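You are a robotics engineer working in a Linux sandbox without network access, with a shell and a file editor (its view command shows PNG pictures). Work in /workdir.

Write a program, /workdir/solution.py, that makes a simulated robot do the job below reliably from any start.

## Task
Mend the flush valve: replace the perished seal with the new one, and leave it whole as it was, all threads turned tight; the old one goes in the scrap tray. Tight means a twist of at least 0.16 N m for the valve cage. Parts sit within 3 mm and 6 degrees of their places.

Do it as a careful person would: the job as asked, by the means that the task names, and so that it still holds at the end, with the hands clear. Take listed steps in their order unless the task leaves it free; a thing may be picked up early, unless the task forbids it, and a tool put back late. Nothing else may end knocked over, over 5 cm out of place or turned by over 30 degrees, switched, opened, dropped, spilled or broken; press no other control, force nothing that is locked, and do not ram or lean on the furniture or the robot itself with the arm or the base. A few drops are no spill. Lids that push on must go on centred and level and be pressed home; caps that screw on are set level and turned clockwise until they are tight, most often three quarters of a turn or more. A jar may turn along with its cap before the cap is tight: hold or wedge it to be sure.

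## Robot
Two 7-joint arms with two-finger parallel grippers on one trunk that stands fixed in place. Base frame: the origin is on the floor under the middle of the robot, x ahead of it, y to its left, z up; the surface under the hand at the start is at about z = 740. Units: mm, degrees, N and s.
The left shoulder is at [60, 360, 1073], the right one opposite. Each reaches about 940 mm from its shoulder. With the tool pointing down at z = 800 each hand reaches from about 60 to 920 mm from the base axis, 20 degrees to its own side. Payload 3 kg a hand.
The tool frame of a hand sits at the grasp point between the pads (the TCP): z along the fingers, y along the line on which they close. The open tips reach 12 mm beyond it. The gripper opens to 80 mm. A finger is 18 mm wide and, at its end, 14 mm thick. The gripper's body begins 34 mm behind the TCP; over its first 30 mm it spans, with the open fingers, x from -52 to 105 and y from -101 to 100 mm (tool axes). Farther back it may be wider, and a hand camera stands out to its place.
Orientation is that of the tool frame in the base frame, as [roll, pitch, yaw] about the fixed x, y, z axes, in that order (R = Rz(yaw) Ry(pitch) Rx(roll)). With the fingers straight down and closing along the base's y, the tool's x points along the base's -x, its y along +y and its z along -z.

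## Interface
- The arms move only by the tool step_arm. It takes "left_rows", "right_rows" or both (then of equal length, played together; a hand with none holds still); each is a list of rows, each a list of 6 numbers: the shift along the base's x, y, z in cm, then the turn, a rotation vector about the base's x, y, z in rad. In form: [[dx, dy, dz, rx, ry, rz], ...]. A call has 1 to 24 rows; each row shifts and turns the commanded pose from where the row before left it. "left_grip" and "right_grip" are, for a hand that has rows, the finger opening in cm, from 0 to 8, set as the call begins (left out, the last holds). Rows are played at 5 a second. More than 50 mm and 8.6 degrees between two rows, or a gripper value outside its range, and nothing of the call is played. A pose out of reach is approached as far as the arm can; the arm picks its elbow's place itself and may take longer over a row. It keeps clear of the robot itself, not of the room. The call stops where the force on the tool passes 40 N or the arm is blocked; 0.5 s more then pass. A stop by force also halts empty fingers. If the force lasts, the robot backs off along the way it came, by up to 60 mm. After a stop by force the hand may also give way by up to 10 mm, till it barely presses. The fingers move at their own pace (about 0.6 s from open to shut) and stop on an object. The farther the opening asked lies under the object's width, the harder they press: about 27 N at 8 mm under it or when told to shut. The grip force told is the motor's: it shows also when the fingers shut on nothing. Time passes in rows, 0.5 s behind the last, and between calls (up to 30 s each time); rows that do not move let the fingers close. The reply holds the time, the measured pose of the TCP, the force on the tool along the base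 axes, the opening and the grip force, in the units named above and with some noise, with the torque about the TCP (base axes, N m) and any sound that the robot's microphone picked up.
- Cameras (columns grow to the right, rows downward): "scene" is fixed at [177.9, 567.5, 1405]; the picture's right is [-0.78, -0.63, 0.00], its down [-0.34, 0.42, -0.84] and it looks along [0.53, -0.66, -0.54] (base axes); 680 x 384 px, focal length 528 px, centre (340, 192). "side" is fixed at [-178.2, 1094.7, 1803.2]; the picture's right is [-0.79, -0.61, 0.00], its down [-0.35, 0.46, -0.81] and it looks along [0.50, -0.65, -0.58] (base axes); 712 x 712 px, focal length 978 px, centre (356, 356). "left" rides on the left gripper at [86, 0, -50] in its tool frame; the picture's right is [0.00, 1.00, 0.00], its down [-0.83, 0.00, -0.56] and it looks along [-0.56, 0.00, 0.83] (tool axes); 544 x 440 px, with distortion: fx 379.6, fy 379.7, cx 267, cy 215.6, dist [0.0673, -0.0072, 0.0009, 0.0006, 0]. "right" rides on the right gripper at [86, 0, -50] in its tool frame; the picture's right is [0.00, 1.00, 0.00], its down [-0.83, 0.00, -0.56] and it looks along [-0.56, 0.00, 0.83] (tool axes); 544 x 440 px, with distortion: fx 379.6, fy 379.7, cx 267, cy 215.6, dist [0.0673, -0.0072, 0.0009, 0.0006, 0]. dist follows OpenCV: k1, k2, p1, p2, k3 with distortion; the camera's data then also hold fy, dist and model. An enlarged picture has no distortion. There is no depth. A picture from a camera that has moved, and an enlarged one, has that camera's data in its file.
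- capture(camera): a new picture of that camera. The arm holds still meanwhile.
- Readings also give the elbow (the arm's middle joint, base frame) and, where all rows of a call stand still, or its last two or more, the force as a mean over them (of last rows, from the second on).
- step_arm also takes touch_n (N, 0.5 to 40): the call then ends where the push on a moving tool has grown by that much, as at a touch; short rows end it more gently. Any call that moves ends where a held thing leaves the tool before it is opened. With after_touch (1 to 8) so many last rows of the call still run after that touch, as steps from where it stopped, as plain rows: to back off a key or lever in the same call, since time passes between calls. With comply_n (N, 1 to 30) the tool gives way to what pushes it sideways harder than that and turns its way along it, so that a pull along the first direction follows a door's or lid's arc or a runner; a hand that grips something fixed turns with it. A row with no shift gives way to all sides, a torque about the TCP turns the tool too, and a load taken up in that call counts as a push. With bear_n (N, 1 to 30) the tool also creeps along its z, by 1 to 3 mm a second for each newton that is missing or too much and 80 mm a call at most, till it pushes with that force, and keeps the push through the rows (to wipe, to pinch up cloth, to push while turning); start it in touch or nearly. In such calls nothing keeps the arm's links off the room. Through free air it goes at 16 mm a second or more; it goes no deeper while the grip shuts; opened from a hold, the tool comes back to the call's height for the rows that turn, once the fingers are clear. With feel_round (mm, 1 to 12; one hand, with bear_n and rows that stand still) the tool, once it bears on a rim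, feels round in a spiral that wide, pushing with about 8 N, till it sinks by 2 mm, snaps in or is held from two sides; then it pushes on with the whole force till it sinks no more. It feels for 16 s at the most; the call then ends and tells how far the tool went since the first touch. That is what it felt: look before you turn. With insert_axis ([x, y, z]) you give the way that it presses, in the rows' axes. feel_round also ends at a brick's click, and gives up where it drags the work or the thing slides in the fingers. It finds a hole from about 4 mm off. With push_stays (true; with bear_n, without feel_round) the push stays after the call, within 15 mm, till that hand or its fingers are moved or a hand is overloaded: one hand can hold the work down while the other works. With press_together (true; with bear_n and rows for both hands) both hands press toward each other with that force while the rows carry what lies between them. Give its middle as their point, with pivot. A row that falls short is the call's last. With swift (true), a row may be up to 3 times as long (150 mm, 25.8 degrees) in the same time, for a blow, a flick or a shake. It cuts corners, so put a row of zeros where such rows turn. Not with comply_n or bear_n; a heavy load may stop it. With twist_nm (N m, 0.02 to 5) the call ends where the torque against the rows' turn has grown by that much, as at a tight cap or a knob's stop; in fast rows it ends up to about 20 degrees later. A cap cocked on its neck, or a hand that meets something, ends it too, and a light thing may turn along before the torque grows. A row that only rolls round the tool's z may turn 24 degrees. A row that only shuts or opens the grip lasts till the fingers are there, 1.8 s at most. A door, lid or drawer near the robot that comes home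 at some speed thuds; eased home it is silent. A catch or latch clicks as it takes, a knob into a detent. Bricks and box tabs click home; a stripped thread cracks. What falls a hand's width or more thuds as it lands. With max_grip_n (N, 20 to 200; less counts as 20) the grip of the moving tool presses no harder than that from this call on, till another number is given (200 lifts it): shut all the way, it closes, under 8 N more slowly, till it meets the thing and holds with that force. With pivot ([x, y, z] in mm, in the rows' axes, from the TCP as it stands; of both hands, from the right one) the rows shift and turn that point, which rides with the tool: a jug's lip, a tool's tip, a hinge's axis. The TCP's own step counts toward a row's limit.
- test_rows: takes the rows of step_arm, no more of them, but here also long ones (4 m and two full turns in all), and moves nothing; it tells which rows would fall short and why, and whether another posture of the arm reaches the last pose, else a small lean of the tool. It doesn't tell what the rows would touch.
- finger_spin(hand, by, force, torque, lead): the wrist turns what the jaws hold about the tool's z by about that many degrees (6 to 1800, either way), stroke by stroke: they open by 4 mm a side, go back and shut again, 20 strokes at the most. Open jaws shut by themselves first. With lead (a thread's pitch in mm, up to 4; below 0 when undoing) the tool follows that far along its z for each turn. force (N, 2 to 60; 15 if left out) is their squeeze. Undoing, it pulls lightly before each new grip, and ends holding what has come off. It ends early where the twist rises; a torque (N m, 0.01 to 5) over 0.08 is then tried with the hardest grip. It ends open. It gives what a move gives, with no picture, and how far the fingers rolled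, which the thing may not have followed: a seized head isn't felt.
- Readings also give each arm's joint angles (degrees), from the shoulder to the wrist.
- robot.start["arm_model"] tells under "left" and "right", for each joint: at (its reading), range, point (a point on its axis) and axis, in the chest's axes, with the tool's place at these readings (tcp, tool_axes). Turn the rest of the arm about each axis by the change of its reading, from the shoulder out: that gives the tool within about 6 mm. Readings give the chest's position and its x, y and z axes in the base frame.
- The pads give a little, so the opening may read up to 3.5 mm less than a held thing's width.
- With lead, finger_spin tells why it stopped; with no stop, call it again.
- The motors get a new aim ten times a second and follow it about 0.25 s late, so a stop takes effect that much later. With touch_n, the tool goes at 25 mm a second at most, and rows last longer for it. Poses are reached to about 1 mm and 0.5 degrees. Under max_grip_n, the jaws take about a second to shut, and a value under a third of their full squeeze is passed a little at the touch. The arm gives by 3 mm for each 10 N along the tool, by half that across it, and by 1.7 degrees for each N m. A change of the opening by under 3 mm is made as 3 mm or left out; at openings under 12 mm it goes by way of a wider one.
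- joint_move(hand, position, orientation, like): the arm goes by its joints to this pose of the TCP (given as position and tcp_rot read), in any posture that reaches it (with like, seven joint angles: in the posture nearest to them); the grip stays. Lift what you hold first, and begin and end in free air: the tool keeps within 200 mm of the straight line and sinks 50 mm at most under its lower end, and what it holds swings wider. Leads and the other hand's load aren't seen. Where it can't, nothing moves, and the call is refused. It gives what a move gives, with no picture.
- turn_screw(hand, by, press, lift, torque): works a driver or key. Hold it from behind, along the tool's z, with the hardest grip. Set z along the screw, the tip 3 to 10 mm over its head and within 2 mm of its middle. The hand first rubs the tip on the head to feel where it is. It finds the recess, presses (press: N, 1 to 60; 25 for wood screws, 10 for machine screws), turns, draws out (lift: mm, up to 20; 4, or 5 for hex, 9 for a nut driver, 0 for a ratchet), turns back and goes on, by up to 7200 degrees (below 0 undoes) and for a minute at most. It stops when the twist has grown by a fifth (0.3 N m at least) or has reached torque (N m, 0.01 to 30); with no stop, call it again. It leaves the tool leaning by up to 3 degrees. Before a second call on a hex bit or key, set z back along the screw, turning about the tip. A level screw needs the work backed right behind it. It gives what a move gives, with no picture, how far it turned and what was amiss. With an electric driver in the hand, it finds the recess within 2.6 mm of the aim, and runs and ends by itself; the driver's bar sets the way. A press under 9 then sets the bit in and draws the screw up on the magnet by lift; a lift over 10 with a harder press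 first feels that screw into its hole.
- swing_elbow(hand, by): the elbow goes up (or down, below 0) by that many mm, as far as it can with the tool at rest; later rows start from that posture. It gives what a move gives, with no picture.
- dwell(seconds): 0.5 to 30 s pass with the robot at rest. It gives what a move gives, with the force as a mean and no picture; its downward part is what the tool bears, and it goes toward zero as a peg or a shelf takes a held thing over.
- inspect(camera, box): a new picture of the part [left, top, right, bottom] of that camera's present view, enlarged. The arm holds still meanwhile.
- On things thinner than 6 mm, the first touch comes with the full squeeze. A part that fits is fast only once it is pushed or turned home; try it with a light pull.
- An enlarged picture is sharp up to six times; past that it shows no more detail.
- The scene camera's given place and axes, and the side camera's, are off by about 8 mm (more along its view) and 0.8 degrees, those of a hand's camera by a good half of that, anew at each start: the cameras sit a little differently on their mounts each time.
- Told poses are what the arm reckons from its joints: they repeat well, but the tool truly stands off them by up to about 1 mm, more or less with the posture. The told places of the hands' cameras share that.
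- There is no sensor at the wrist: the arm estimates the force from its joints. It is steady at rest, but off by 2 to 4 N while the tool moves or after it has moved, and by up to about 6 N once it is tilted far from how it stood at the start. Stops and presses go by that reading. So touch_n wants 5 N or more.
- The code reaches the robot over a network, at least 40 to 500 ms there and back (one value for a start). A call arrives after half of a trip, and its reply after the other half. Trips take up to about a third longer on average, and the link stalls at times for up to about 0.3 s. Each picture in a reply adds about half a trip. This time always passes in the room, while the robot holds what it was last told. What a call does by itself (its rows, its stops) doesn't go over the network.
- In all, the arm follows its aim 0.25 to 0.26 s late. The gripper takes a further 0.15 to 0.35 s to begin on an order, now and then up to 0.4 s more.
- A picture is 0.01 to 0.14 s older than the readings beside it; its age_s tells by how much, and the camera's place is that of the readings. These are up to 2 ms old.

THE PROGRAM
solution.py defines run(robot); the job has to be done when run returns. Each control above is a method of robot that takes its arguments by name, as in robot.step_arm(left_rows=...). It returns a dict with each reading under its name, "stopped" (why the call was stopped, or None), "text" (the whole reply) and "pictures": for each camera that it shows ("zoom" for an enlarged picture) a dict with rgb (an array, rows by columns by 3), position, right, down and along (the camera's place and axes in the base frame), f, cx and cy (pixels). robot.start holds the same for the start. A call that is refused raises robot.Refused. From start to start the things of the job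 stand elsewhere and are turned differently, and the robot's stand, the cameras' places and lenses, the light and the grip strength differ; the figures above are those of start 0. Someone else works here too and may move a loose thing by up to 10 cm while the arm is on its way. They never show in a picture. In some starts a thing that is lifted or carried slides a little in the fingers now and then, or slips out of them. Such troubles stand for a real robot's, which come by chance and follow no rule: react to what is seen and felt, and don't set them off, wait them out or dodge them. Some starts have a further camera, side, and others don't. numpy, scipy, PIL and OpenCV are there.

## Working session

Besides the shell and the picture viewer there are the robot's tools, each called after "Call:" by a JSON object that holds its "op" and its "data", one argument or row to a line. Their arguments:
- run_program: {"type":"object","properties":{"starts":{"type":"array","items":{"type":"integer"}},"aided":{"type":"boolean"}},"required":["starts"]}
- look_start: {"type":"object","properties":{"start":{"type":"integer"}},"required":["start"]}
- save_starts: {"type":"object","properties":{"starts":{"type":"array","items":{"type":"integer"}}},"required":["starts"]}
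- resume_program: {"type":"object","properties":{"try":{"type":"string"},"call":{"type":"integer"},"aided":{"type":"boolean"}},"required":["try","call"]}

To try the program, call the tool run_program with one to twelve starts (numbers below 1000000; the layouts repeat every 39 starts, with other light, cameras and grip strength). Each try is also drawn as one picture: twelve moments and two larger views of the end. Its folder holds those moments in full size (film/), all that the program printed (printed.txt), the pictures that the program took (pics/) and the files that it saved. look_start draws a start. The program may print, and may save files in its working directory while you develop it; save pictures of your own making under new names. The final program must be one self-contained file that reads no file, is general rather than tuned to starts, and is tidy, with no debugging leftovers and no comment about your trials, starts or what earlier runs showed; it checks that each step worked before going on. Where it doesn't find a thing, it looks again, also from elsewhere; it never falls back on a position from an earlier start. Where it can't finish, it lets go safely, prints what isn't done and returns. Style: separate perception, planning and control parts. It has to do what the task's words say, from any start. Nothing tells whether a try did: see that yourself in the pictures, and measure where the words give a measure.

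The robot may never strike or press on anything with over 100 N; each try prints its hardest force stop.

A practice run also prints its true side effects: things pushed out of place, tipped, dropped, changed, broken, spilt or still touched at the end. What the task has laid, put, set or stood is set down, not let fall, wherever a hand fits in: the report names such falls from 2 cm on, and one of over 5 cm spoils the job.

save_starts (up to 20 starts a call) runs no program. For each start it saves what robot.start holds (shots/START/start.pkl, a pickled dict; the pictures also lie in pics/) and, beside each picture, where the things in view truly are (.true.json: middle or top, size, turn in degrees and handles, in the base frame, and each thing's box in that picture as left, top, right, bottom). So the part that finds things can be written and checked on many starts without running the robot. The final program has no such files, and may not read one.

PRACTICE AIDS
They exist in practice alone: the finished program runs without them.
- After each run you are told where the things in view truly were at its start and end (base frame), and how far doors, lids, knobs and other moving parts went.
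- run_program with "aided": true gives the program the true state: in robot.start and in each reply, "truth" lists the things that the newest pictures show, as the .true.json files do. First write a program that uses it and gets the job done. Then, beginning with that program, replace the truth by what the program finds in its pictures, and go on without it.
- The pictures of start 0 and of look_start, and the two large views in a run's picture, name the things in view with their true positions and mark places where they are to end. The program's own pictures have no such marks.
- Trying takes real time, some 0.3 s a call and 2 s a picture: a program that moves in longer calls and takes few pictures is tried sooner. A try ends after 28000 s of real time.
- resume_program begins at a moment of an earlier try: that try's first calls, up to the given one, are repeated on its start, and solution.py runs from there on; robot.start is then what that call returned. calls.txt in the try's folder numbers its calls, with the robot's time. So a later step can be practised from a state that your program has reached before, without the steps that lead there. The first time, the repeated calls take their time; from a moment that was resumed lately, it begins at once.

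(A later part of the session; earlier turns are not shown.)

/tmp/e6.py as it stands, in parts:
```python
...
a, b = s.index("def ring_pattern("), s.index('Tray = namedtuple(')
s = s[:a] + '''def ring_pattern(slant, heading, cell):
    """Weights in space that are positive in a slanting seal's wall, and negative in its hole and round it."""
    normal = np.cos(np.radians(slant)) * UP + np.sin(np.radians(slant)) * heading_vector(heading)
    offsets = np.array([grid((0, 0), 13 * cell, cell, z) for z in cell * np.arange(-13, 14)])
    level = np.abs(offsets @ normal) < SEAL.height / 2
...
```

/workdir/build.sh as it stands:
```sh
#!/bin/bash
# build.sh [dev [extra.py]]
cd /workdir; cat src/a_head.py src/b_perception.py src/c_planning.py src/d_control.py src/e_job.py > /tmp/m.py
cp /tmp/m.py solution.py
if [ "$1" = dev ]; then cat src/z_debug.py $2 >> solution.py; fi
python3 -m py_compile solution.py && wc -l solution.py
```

Call:
{"op": "run_program", "data": {
  "starts": [780,781,783,785,786,788,790,792,794,813,815,818]
}}

```text
start 780: the program ran to its end; ended at 409 s after 206 calls; force stops 0; side effects: none; picture: runs/067_start780/film.png
truly, at the start (base frame, mm): new seal middle [538.0, 46.0, 744.0], turned 26.0 degrees; lift tube middle [710.0, -20.0, 856.0], turned -90.0 degrees; stop ring middle [710.0, -20.0, 874.0], turned -90.0 degrees; flush button middle [710.0, -20.0, 916.0], turned -90.0 degrees; valve cage middle [710.0, -20.0, 819.0], turned -90.0 degrees; perished seal middle [710.0, -20.0, 800.0], turned -90.0 degrees; scrap tray top [685.0, -290.0, 744.0], turned -90.0 degrees
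truly, at the end (base frame, mm): new seal middle [710.0, -20.0, 800.0], turned 16.0 degrees; lift tube middle [710.0, -20.0, 856.0], turned -89.0 degrees; stop ring middle [710.0, -20.0, 874.0], turned -92.0 degrees; flush button middle [710.0, -20.0, 916.0], turned -89.0 degrees; valve cage middle [710.0, -20.0, 819.0], turned -90.0 degrees; perished seal middle [688.0, -293.0, 748.0], turned -125.0 degrees; scrap tray top [685.0, -290.0, 744.0], turned -90.0 degrees; scrap tray middle [685.0, -290.0, 752.0], turned -90.0 degrees
truly, parts that move: tool box lid turns from 0 (shut) to 105 (open) degrees: -0 at the start, -0 to -0 on the way, -0 at the end
The valve is mended.

start 781: the program ran to its end; ended at 443 s after 221 calls; force stops 0; side effects: none; picture: runs/067_start781/film.png
truly, at the start (base frame, mm): new seal middle [717.0, 305.0, 744.0], turned -76.0 degrees; lift tube middle [660.0, 130.0, 856.0], turned -90.0 degrees; stop ring middle [660.0, 130.0, 874.0], turned -90.0 degrees; flush button middle [660.0, 130.0, 916.0], turned -90.0 degrees; valve cage middle [660.0, 130.0, 819.0], turned -90.0 degrees; perished seal middle [660.0, 130.0, 800.0], turned -90.0 degrees; scrap tray top [635.0, -140.0, 744.0], turned -90.0 degrees; scrap tray middle [635.0, -140.0, 752.0], turned -90.0 degrees
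truly, at the end (base frame, mm): new seal middle [660.0, 130.0, 800.0], turned -89.0 degrees; lift tube middle [660.0, 130.0, 856.0], turned -90.0 degrees; stop ring middle [660.0, 130.0, 874.0], turned -91.0 degrees; flush button middle [660.0, 130.0, 916.0], turned -90.0 degrees; valve cage middle [660.0, 130.0, 819.0], turned -91.0 degrees; perished seal middle [639.0, -143.0, 748.0], turned -114.0 degrees; scrap tray top [635.0, -140.0, 744.0], turned -90.0 degrees; scrap tray middle [635.0, -140.0, 752.0], turned -90.0 degrees
truly, parts that move: tool box lid turns from 0 (shut) to 105 (open) degrees: -0 at the start, -0 to -0 on the way, -0 at the end
The valve is mended.

start 783: the program ran to its end; ended at 425 s after 209 calls; force stops 0; side effects: none; picture: runs/067_start783/film.png
truly, at the start (base frame, mm): new seal middle [600.0, 275.0, 744.0], turned 3.0 degrees; lift tube middle [610.0, 30.0, 856.0], turned -90.0 degrees; stop ring middle [610.0, 30.0, 874.0], turned -90.0 degrees; flush button middle [610.0, 30.0, 916.0], turned -90.0 degrees; valve cage middle [610.0, 30.0, 819.0], turned -90.0 degrees; perished seal middle [610.0, 30.0, 800.0], turned -90.0 degrees; scrap tray top [585.0, -240.0, 744.0], turned -90.0 degrees; scrap tray middle [585.0, -240.0, 752.0], turned -90.0 degrees; leaflet middle [891.0, 38.0, 873.0], turned -76.0 degrees
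truly, at the end (base frame, mm): new seal middle [610.0, 30.0, 800.0], turned -9.0 degrees; lift tube middle [610.0, 30.0, 856.0], turned -90.0 degrees; stop ring middle [610.0, 30.0, 874.0], turned -90.0 degrees; flush button middle [610.0, 29.0, 916.0], turned -90.0 degrees; valve cage middle [610.0, 30.0, 819.0], turned -90.0 degrees; perished seal middle [588.0, -244.0, 748.0], turned 178.0 degrees; scrap tray top [585.0, -240.0, 744.0], turned -90.0 degrees; scrap tray middle [585.0, -240.0, 752.0], turned -90.0 degrees
truly, parts that move: tool box lid turns from 0 (shut) to 105 (open) degrees: -0 at the start, -0 to -0 on the way, -0 at the end
The valve is mended.

start 785: the program ran to its end; ended at 420 s after 226 calls; force stops 0; side effects: none; picture: runs/067_start785/film.png
truly, at the start (base frame, mm): new seal middle [769.0, 204.0, 744.0], turned -35.0 degrees; lift tube middle [760.0, -20.0, 856.0], turned -90.0 degrees; stop ring middle [760.0, -20.0, 874.0], turned -90.0 degrees; flush button middle [760.0, -20.0, 916.0], turned -90.0 degrees; valve cage middle [760.0, -20.0, 819.0], turned -90.0 degrees; perished seal middle [760.0, -20.0, 800.0], turned -90.0 degrees; scrap tray top [735.0, -290.0, 744.0], turned -90.0 degrees; scrap tray middle [735.0, -290.0, 752.0], turned -90.0 degrees
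truly, at the end (base frame, mm): new seal middle [760.0, -20.0, 800.0], turned -36.0 degrees; lift tube middle [760.0, -20.0, 856.0], turned -91.0 degrees; stop ring middle [760.0, -20.0, 874.0], turned -94.0 degrees; flush button middle [761.0, -20.0, 916.0], turned -93.0 degrees; valve cage middle [760.0, -20.0, 819.0], turned -91.0 degrees; perished seal middle [735.0, -292.0, 748.0], turned -120.0 degrees; scrap tray top [735.0, -290.0, 744.0], turned -90.0 degrees; scrap tray middle [735.0, -290.0, 752.0], turned -90.0 degrees
truly, parts that move: tool box lid turns from 0 (shut) to 105 (open) degrees: -0 at the start, -0 to -0 on the way, -0 at the end
The valve is mended.

start 786: the program ran to its end; ended at 408 s after 212 calls; force stops 0; side effects: none; picture: runs/067_start786/film.png
truly, at the start (base frame, mm): new seal middle [555.0, 166.0, 744.0], turned 82.0 degrees; lift tube middle [710.0, 80.0, 856.0], turned -90.0 degrees; stop ring middle [710.0, 80.0, 874.0], turned -90.0 degrees; flush button middle [710.0, 80.0, 916.0], turned -90.0 degrees; valve cage middle [710.0, 80.0, 819.0], turned -90.0 degrees; perished seal middle [710.0, 80.0, 800.0], turned -90.0 degrees; scrap tray top [685.0, -190.0, 744.0], turned -90.0 degrees; scrap tray middle [685.0, -190.0, 752.0], turned -90.0 degrees
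truly, at the end (base frame, mm): new seal middle [710.0, 80.0, 800.0], turned 77.0 degrees; lift tube middle [710.0, 80.0, 856.0], turned -89.0 degrees; stop ring middle [710.0, 80.0, 874.0], turned -86.0 degrees; flush button middle [710.0, 80.0, 916.0], turned -89.0 degrees; valve cage middle [710.0, 80.0, 819.0], turned -84.0 degrees; perished seal middle [688.0, -193.0, 748.0], turned -130.0 degrees; scrap tray top [685.0, -190.0, 744.0], turned -90.0 degrees; scrap tray middle [685.0, -190.0, 752.0], turned -90.0 degrees
truly, parts that move: tool box lid turns from 0 (shut) to 105 (open) degrees: -0 at the start, -0 to -0 on the way, -0 at the end
The valve is mended.

start 788: the program ran to its end; ended at 470 s after 266 calls; force stops 0; side effects: none; picture: runs/067_start788/film.png
truly, at the start (base frame, mm): new seal middle [684.0, 243.0, 744.0], turned -80.0 degrees; lift tube middle [710.0, 30.0, 856.0], turned -90.0 degrees; stop ring middle [710.0, 30.0, 874.0], turned -90.0 degrees; flush button middle [710.0, 30.0, 916.0], turned -90.0 degrees; valve cage middle [710.0, 30.0, 819.0], turned -90.0 degrees; perished seal middle [710.0, 30.0, 800.0], turned -90.0 degrees; scrap tray top [685.0, -240.0, 744.0], turned -90.0 degrees; scrap tray middle [685.0, -240.0, 752.0], turned -90.0 degrees
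truly, at the end (base frame, mm): new seal middle [709.0, 30.0, 800.0], turned -95.0 degrees; lift tube middle [710.0, 30.0, 856.0], turned -90.0 degrees; stop ring middle [710.0, 30.0, 874.0], turned -91.0 degrees; flush button middle [710.0, 30.0, 916.0], turned -90.0 degrees; valve cage middle [710.0, 30.0, 819.0], turned -92.0 degrees; perished seal middle [687.0, -241.0, 748.0], turned -135.0 degrees; scrap tray top [685.0, -240.0, 744.0], turned -90.0 degrees; scrap tray middle [685.0, -240.0, 752.0], turned -90.0 degrees
truly, parts that move: tool box lid turns from 0 (shut) to 105 (open) degrees: -0 at the start, -0 to -0 on the way, -0 at the end
Something has slipped from the right hand.
Something has slipped from the right hand.
The valve is mended.

start 790: the program ran to its end; ended at 393 s after 213 calls; force stops 0; side effects: none; picture: runs/067_start790/film.png
truly, at the start (base frame, mm): new seal middle [603.0, 190.0, 744.0], turned 23.0 degrees; lift tube middle [710.0, 80.0, 856.0], turned -90.0 degrees; stop ring middle [710.0, 80.0, 874.0], turned -90.0 degrees; flush button middle [710.0, 80.0, 916.0], turned -90.0 degrees; valve cage middle [710.0, 80.0, 819.0], turned -90.0 degrees; perished seal middle [710.0, 80.0, 800.0], turned -90.0 degrees; scrap tray top [685.0, -190.0, 744.0], turned -90.0 degrees; scrap tray middle [685.0, -190.0, 752.0], turned -90.0 degrees
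truly, at the end (base frame, mm): new seal middle [710.0, 80.0, 800.0], turned 20.0 degrees; lift tube middle [711.0, 80.0, 856.0], turned -90.0 degrees; stop ring middle [710.0, 80.0, 874.0], turned -86.0 degrees; flush button middle [711.0, 80.0, 916.0], turned -93.0 degrees; valve cage middle [710.0, 80.0, 819.0], turned -87.0 degrees; perished seal middle [686.0, -191.0, 748.0], turned -135.0 degrees; scrap tray top [685.0, -190.0, 744.0], turned -90.0 degrees; scrap tray middle [685.0, -190.0, 752.0], turned -90.0 degrees
truly, parts that move: tool box lid turns from 0 (shut) to 105 (open) degrees: -0 at the start, -0 to -0 on the way, -0 at the end
Something has slipped from the left hand.
The valve is mended.

start 792: the program ran to its end; ended at 424 s after 222 calls; force stops 0; side effects: none; picture: runs/067_start792/film.png
truly, at the start (base frame, mm): new seal middle [818.0, 306.0, 744.0], turned 74.0 degrees; lift tube middle [810.0, 130.0, 856.0], turned -90.0 degrees; stop ring middle [810.0, 130.0, 874.0], turned -90.0 degrees; flush button middle [810.0, 130.0, 916.0], turned -90.0 degrees; valve cage middle [810.0, 130.0, 819.0], turned -90.0 degrees; perished seal middle [810.0, 130.0, 800.0], turned -90.0 degrees; scrap tray top [785.0, -140.0, 744.0], turned -90.0 degrees; scrap tray middle [785.0, -140.0, 752.0], turned -90.0 degrees
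truly, at the end (base frame, mm): new seal middle [810.0, 130.0, 800.0], turned 60.0 degrees; lift tube middle [810.0, 130.0, 856.0], turned -90.0 degrees; stop ring middle [810.0, 130.0, 874.0], turned -65.0 degrees; flush button middle [810.0, 131.0, 916.0], turned -90.0 degrees; valve cage middle [810.0, 130.0, 819.0], turned -64.0 degrees; perished seal middle [792.0, -142.0, 748.0], turned -128.0 degrees; scrap tray top [785.0, -140.0, 744.0], turned -90.0 degrees; scrap tray middle [785.0, -140.0, 752.0], turned -90.0 degrees
truly, parts that move: tool box lid turns from 0 (shut) to 105 (open) degrees: -0 at the start, -0 to -0 on the way, -0 at the end
The valve is mended.

start 794: the program ran to its end; ended at 417 s after 212 calls; force stops 0; side effects: none; picture: runs/067_start794/film.png
truly, at the start (base frame, mm): new seal middle [681.0, 303.0, 744.0], turned 54.0 degrees; lift tube middle [660.0, 130.0, 856.0], turned -90.0 degrees; stop ring middle [660.0, 130.0, 874.0], turned -90.0 degrees; flush button middle [660.0, 130.0, 916.0], turned -90.0 degrees; valve cage middle [660.0, 130.0, 819.0], turned -90.0 degrees; perished seal middle [660.0, 130.0, 800.0], turned -90.0 degrees; scrap tray top [635.0, -140.0, 744.0], turned -90.0 degrees; scrap tray middle [635.0, -140.0, 752.0], turned -90.0 degrees; tool box lid middle [1004.0, -320.0, 907.0], turned to -0.0 degrees (shut 0.0, open 105.0)
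truly, at the end (base frame, mm): new seal middle [660.0, 130.0, 800.0], turned 50.0 degrees; lift tube middle [660.0, 130.0, 856.0], turned -89.0 degrees; stop ring middle [660.0, 130.0, 874.0], turned -91.0 degrees; flush button middle [660.0, 129.0, 916.0], turned -82.0 degrees; valve cage middle [660.0, 130.0, 819.0], turned -91.0 degrees; perished seal middle [637.0, -143.0, 748.0], turned -134.0 degrees; scrap tray top [635.0, -140.0, 744.0], turned -90.0 degrees; scrap tray middle [635.0, -140.0, 752.0], turned -90.0 degrees
truly, parts that move: tool box lid turns from 0 (shut) to 105 (open) degrees: -0 at the start, -0 to -0 on the way, -0 at the end
The valve is mended.

start 813: the program ran to its end; ended at 501 s after 229 calls; force stops 0; side effects: none; picture: runs/067_start813/film.png
truly, at the start (base frame, mm): new seal middle [566.0, 180.0, 744.0], turned -110.0 degrees; lift tube middle [660.0, -70.0, 856.0], turned -90.0 degrees; stop ring middle [660.0, -70.0, 874.0], turned -90.0 degrees; flush button middle [660.0, -70.0, 916.0], turned -90.0 degrees; valve cage middle [660.0, -70.0, 819.0], turned -90.0 degrees; perished seal middle [660.0, -70.0, 800.0], turned -90.0 degrees; scrap tray top [635.0, -340.0, 744.0], turned -90.0 degrees; scrap tray middle [635.0, -340.0, 752.0], turned -90.0 degrees
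truly, at the end (base frame, mm): new seal middle [660.0, -70.0, 800.0], turned -120.0 degrees; lift tube middle [660.0, -70.0, 856.0], turned -90.0 degrees; stop ring middle [660.0, -70.0, 874.0], turned -89.0 degrees; flush button middle [661.0, -71.0, 916.0], turned -92.0 degrees; valve cage middle [660.0, -70.0, 819.0], turned -95.0 degrees; perished seal middle [636.0, -341.0, 748.0], turned -124.0 degrees; scrap tray top [635.0, -340.0, 744.0], turned -90.0 degrees; scrap tray middle [635.0, -340.0, 752.0], turned -90.0 degrees
truly, parts that move: tool box lid turns from 0 (shut) to 105 (open) degrees: -0 at the start, -0 to -0 on the way, -0 at the end
The valve is mended.

start 815: the program ran to its end; ended at 398 s after 218 calls; force stops 0; side effects: none; picture: runs/067_start815/film.png
truly, at the start (base frame, mm): new seal middle [752.0, 181.0, 744.0], turned -171.0 degrees; lift tube middle [710.0, -20.0, 856.0], turned -90.0 degrees; stop ring middle [710.0, -20.0, 874.0], turned -90.0 degrees; flush button middle [710.0, -20.0, 916.0], turned -90.0 degrees; valve cage middle [710.0, -20.0, 819.0], turned -90.0 degrees; perished seal middle [710.0, -20.0, 800.0], turned -90.0 degrees; scrap tray top [685.0, -290.0, 744.0], turned -90.0 degrees; scrap tray middle [685.0, -290.0, 752.0], turned -90.0 degrees
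truly, at the end (base frame, mm): new seal middle [710.0, -20.0, 800.0], turned 178.0 degrees; lift tube middle [710.0, -20.0, 856.0], turned -90.0 degrees; stop ring middle [710.0, -20.0, 874.0], turned -84.0 degrees; flush button middle [710.0, -20.0, 916.0], turned -90.0 degrees; valve cage middle [710.0, -20.0, 819.0], turned -84.0 degrees; perished seal middle [685.0, -292.0, 748.0], turned -120.0 degrees; scrap tray top [685.0, -290.0, 744.0], turned -90.0 degrees; scrap tray middle [685.0, -290.0, 752.0], turned -90.0 degrees
truly, parts that move: tool box lid turns from 0 (shut) to 105 (open) degrees: -0 at the start, -0 to -0 on the way, -0 at the end
The valve is mended.

start 818: the program ran to its end; ended at 433 s after 214 calls; force stops 0; side effects: none; picture: runs/067_start818/film.png
truly, at the start (base frame, mm): new seal middle [646.0, 271.0, 744.0], turned -93.0 degrees; lift tube middle [660.0, 80.0, 856.0], turned -90.0 degrees; stop ring middle [660.0, 80.0, 874.0], turned -90.0 degrees; flush button middle [660.0, 80.0, 916.0], turned -90.0 degrees; valve cage middle [660.0, 80.0, 819.0], turned -90.0 degrees; perished seal middle [660.0, 80.0, 800.0], turned -90.0 degrees; scrap tray top [635.0, -190.0, 744.0], turned -90.0 degrees; scrap tray middle [635.0, -190.0, 752.0], turned -90.0 degrees
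truly, at the end (base frame, mm): new seal middle [660.0, 80.0, 800.0], turned -102.0 degrees; lift tube middle [660.0, 80.0, 856.0], turned -90.0 degrees; stop ring middle [660.0, 80.0, 874.0], turned -90.0 degrees; flush button middle [660.0, 80.0, 916.0], turned -90.0 degrees; valve cage middle [660.0, 80.0, 819.0], turned -91.0 degrees; perished seal middle [636.0, -191.0, 748.0], turned -133.0 degrees; scrap tray top [635.0, -190.0, 744.0], turned -90.0 degrees; scrap tray middle [635.0, -190.0, 752.0], turned -90.0 degrees
truly, parts that move: tool box lid turns from 0 (shut) to 105 (open) degrees: -0 at the start, -0 to -0 on the way, -0 at the end
The valve is mended.
```

```bash
cd /workdir && md5sum solution.py && python3 - <<'EOF'
import cv2, numpy as np, glob
ims=[]
for d in sorted(glob.glob('runs/067_*')):
    im=cv2.imread(d+'/film.png'); t=cv2.resize(im[600:1000,0:1280],(640,200),interpolation=cv2.INTER_AREA); cv2.putText(t,d[-3:],(4,30),0,0.7,(0,255,255),2); ims.append(t)
cv2.imwrite('/tmp/b.png',np.vstack([np.hstack(ims[i:i+2]) for i in range(0,12,2)]))
EOF
cat pat.py; python3 pat.py 067_start792; python3 pat.py 067_start794; awk '{printf "%s:%s:%s ", $1, $2, substr($4,1,4)}' runs/067_start792/calls.txt | fold -w 200
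```

```text
64f32edf059a7f82cec2b3f36d82e54a  solution.py
import sys,re
for d in sys.argv[1:]:
    L=[l.split() for l in open(f'runs/{d}/calls.txt')]; out=[]; run=0
    for n,t,_,name in (l[:4] for l in L):
        if name=='step_arm': run+=1; continue
        if name=='dwell': continue
        if run: out.append(f'({run})'); run=0
        out.append(('C' if name=='capture' else 'J')+n)
    print(d,' '.join(out))
067_start792 (2) C4 (1) C7 (2) C11 (1) C14 (1) C17 (3) C22 J23 (1) C26 (53) J80 (1) C83 (1) C86 J87 (1) C90 (17) C111 (1) C114 (2) C118 (1) C121 (1) C124 (3) C129 (8) C139 (1) C142 (4) C148 (4) C154 (1) J156 (1) J158 (34) C194 (1) J196 (1) C199 (1) C202 (10) C216 (2) C220
067_start794 (2) C4 (1) C7 (2) C11 (1) C14 (1) C17 (3) C22 J23 (1) C26 (44) J71 (1) C74 (1) C77 J78 (1) C81 (19) C104 (1) C107 (2) C111 (1) C114 (1) C117 (3) C122 (5) C129 (1) C132 (4) C138 (4) C144 (1) J146 (1) J148 (34) C184 (1) J186 (1) C189 (1) C192 (10) C206 (2) C210
1:2.5:step 2:4.7:step 3:5.8:dwel 4:5.9:capt 5:7.8:step 6:9.0:dwel 7:9.1:capt 8:11.1:step 9:12.6:step 10:13.7:dwel 11:13.8:capt 12:16.4:step 13:17.5:dwel 14:17.6:capt 15:20.0:step 16:21.1:dwel 17:21.2:
capt 18:22.4:step 19:24.0:step 20:26.6:step 21:27.7:dwel 22:27.9:capt 23:32.6:join 24:34.7:step 25:35.8:dwel 26:35.9:capt 27:38.0:step 28:39.3:step 29:40.1:step 30:41.8:step 31:44.7:step 32:47.7:step 
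33:51.0:step 34:54.2:step 35:57.7:step 36:61.0:step 37:64.2:step 38:67.4:step 39:70.6:step 40:73.8:step 41:77.0:step 42:80.0:step 43:83.3:step 44:86.3:step 45:89.6:step 46:91.0:step 47:92.0:step 48:95
.0:step 49:98.2:step 50:99.5:step 51:100.5:step 52:103.6:step 53:106.8:step 54:108.1:step 55:109.1:step 56:112.1:step 57:115.5:step 58:116.7:step 59:117.8:step 60:120.8:step 61:124.0:step 62:125.2:ste
p 63:126.2:step 64:128.7:step 65:131.9:step 66:133.1:step 67:134.2:step 68:136.0:step 69:139.2:step 70:140.4:step 71:141.5:step 72:143.5:step 73:146.7:step 74:147.9:step 75:149.0:step 76:150.0:step 77
:150.8:step 78:152.2:step 79:154.1:step 80:157.7:join 81:160.9:step 82:162.0:dwel 83:162.2:capt 84:165.1:step 85:166.2:dwel 86:166.4:capt 87:170.3:join 88:172.2:step 89:173.4:dwel 90:173.5:capt 91:175
.7:step 92:177.8:step 93:181.6:step 94:183.8:step 95:185.2:step 96:188.6:step 97:190.7:step 98:194.9:step 99:197.9:step 100:200.2:step 101:202.9:step 102:204.0:dwel 103:205.2:step 104:207.6:step 105:2
09.0:step 106:210.1:dwel 107:212.3:step 108:213.6:step 109:215.0:step 110:216.1:dwel 111:216.2:capt 112:218.4:step 113:219.6:dwel 114:219.7:capt 115:221.6:step 116:223.8:step 117:224.9:dwel 118:225.1:
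capt 119:227.5:step 120:228.6:dwel 121:228.7:capt 122:230.5:step 123:231.7:dwel 124:231.8:capt 125:233.6:step 126:235.9:step 127:236.8:step 128:237.9:dwel 129:238.0:capt 130:239.5:step 131:240.3:step 
132:241.2:step 133:242.0:step 134:243.0:step 135:244.2:step 136:245.5:step 137:247.1:step 138:248.2:dwel 139:248.3:capt 140:250.3:step 141:251.5:dwel 142:251.6:capt 143:252.7:step 144:256.1:step 145:2
57.5:step 146:259.6:step 147:260.7:dwel 148:260.8:capt 149:261.8:step 150:265.8:step 151:267.5:step 152:269.1:step 153:270.2:dwel 154:270.3:capt 155:272.0:step 156:275.3:join 157:276.4:step 158:280.3:
join 159:282.3:step 160:284.2:step 161:285.6:step 162:289.0:step 163:292.1:step 164:295.5:step 165:298.5:step 166:301.8:step 167:304.8:step 168:308.1:step 169:311.1:step 170:314.3:step 171:317.4:step 
172:320.6:step 173:323.6:step 174:326.8:step 175:331.1:step 176:334.5:step 177:337.4:step 178:340.6:step 179:344.2:step 180:346.0:step 181:350.6:step 182:354.0:step 183:355.7:step 184:360.4:step 185:3
64.8:step 186:366.6:step 187:369.6:step 188:371.4:step 189:373.7:step 190:374.9:step 191:375.7:step 192:377.2:step 193:378.3:dwel 194:378.5:capt 195:380.4:step 196:384.1:join 197:387.7:step 198:388.8:
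dwel 199:388.9:capt 200:392.7:step 201:393.8:dwel 202:393.9:capt 203:395.5:step 204:397.7:step 205:399.6:step 206:401.1:step 207:402.2:dwel 208:403.3:step 209:407.3:step 210:408.3:step 211:409.4:dwel 
212:411.6:step 213:412.9:step 214:414.3:step 215:415.4:dwel 216:415.6:capt 217:417.5:step 218:419.5:step 219:420.6:dwel 220:420.7:capt 221:421.8:step 222:423.9:step 
```

View /tmp/b.png

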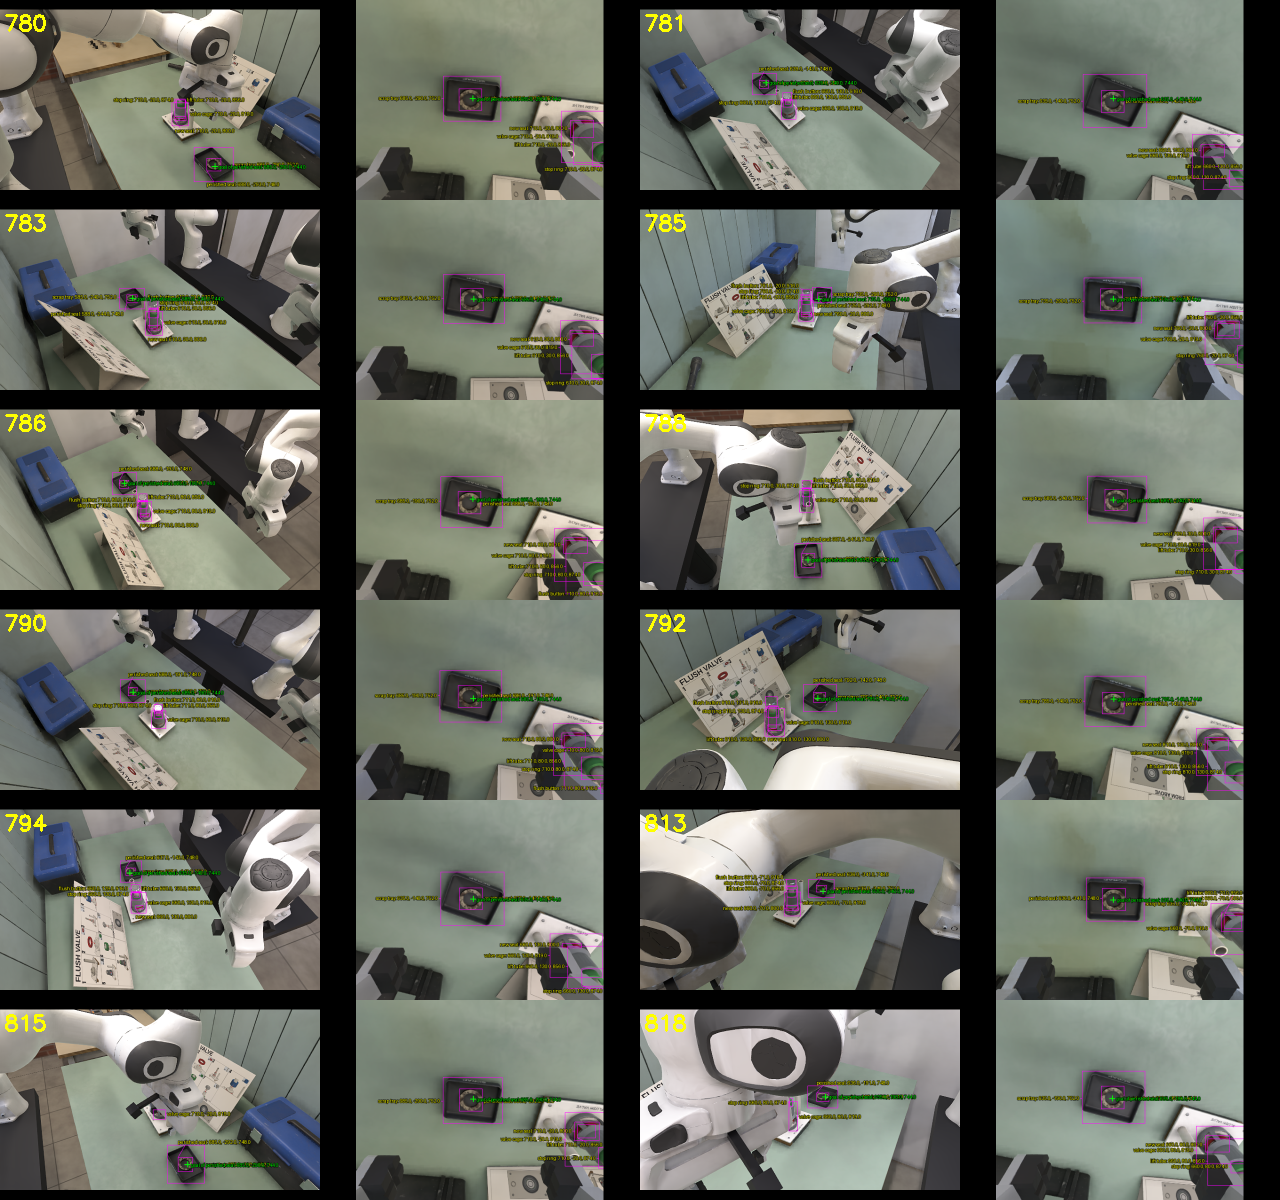

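```bash
cd /workdir && ./build.sh dev exp/tight.py
```

```text
1788 solution.py
```

Call:
{"op": "resume_program", "data": {
  "try": "067_start792",
  "call": 189,
  "aided": true
}}

```text
start 792: the program ran to its end; ended at 381 s after 7 calls; force stops 0; side effects: none; picture: runs/068_start792/film.png
truly, at the start (base frame, mm): new seal middle [818.0, 306.0, 744.0], turned 74.0 degrees; lift tube middle [810.0, 130.0, 856.0], turned -90.0 degrees; stop ring middle [810.0, 130.0, 874.0], turned -90.0 degrees; flush button middle [810.0, 130.0, 916.0], turned -90.0 degrees; valve cage middle [810.0, 130.0, 819.0], turned -90.0 degrees; perished seal middle [810.0, 130.0, 800.0], turned -90.0 degrees; scrap tray top [785.0, -140.0, 744.0], turned -90.0 degrees; scrap tray middle [785.0, -140.0, 752.0], turned -90.0 degrees
truly, at the end (base frame, mm): new seal middle [810.0, 130.0, 800.0], turned 60.0 degrees; lift tube middle [810.0, 130.0, 856.0], turned -90.0 degrees; stop ring middle [810.0, 130.0, 874.0], turned -65.0 degrees; flush button middle [810.0, 131.0, 916.0], turned -90.0 degrees; valve cage middle [810.0, 130.0, 819.0], turned -64.0 degrees; perished seal middle [631.0, 130.0, 744.0], turned -86.0 degrees; scrap tray top [785.0, -140.0, 744.0], turned -90.0 degrees; leaflet middle [1021.0, 110.0, 873.0], turned -89.0 degrees; scrap tray middle [785.0, -140.0, 752.0], turned -90.0 degrees
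1 0 h127.6 [810.4 127.7 848.2] [ 0.  -2.   1.7] [ 0.05 -0.22  0.12] 54.0 27.5  [-64.0]
20 None h127.3 [810.5 127.6 848.2] [ 1.2 -2.3  1.5] [ 0.15 -0.24 -0.01] 54.0 27.0 stopped in row 2 (left [-64.0]
6 None h126.0 [811.  127.4 848.2] [-0.9 -2.5  1.9] [ 0.02 -0.47  0.65] 54.1 26.8  [-64.0]
6 72.0 h124.5 [810.5 128.1 848.4] [ 1.3 -1.1  2.1] [ 0.02 -0.31  0.  ] 72.2 0.0  [-64.0]
TWIST 0.65
```

```bash
cd /workdir && cp final_067.py.bak solution.py && md5sum solution.py
```

```text
64f32edf059a7f82cec2b3f36d82e54a  solution.py
```

```bash
cd /workdir && cmp solution.py runs/067_start818/solution.py && echo "same file as in the last batch" && grep -c -i "debug\|truth\|open(" solution.py; cat runs/067_*/printed.txt | sort | uniq -c
```

```text
same file as in the last batch
0
      1 Something has slipped from the left hand.
      2 Something has slipped from the right hand.
     12 The valve is mended.
```

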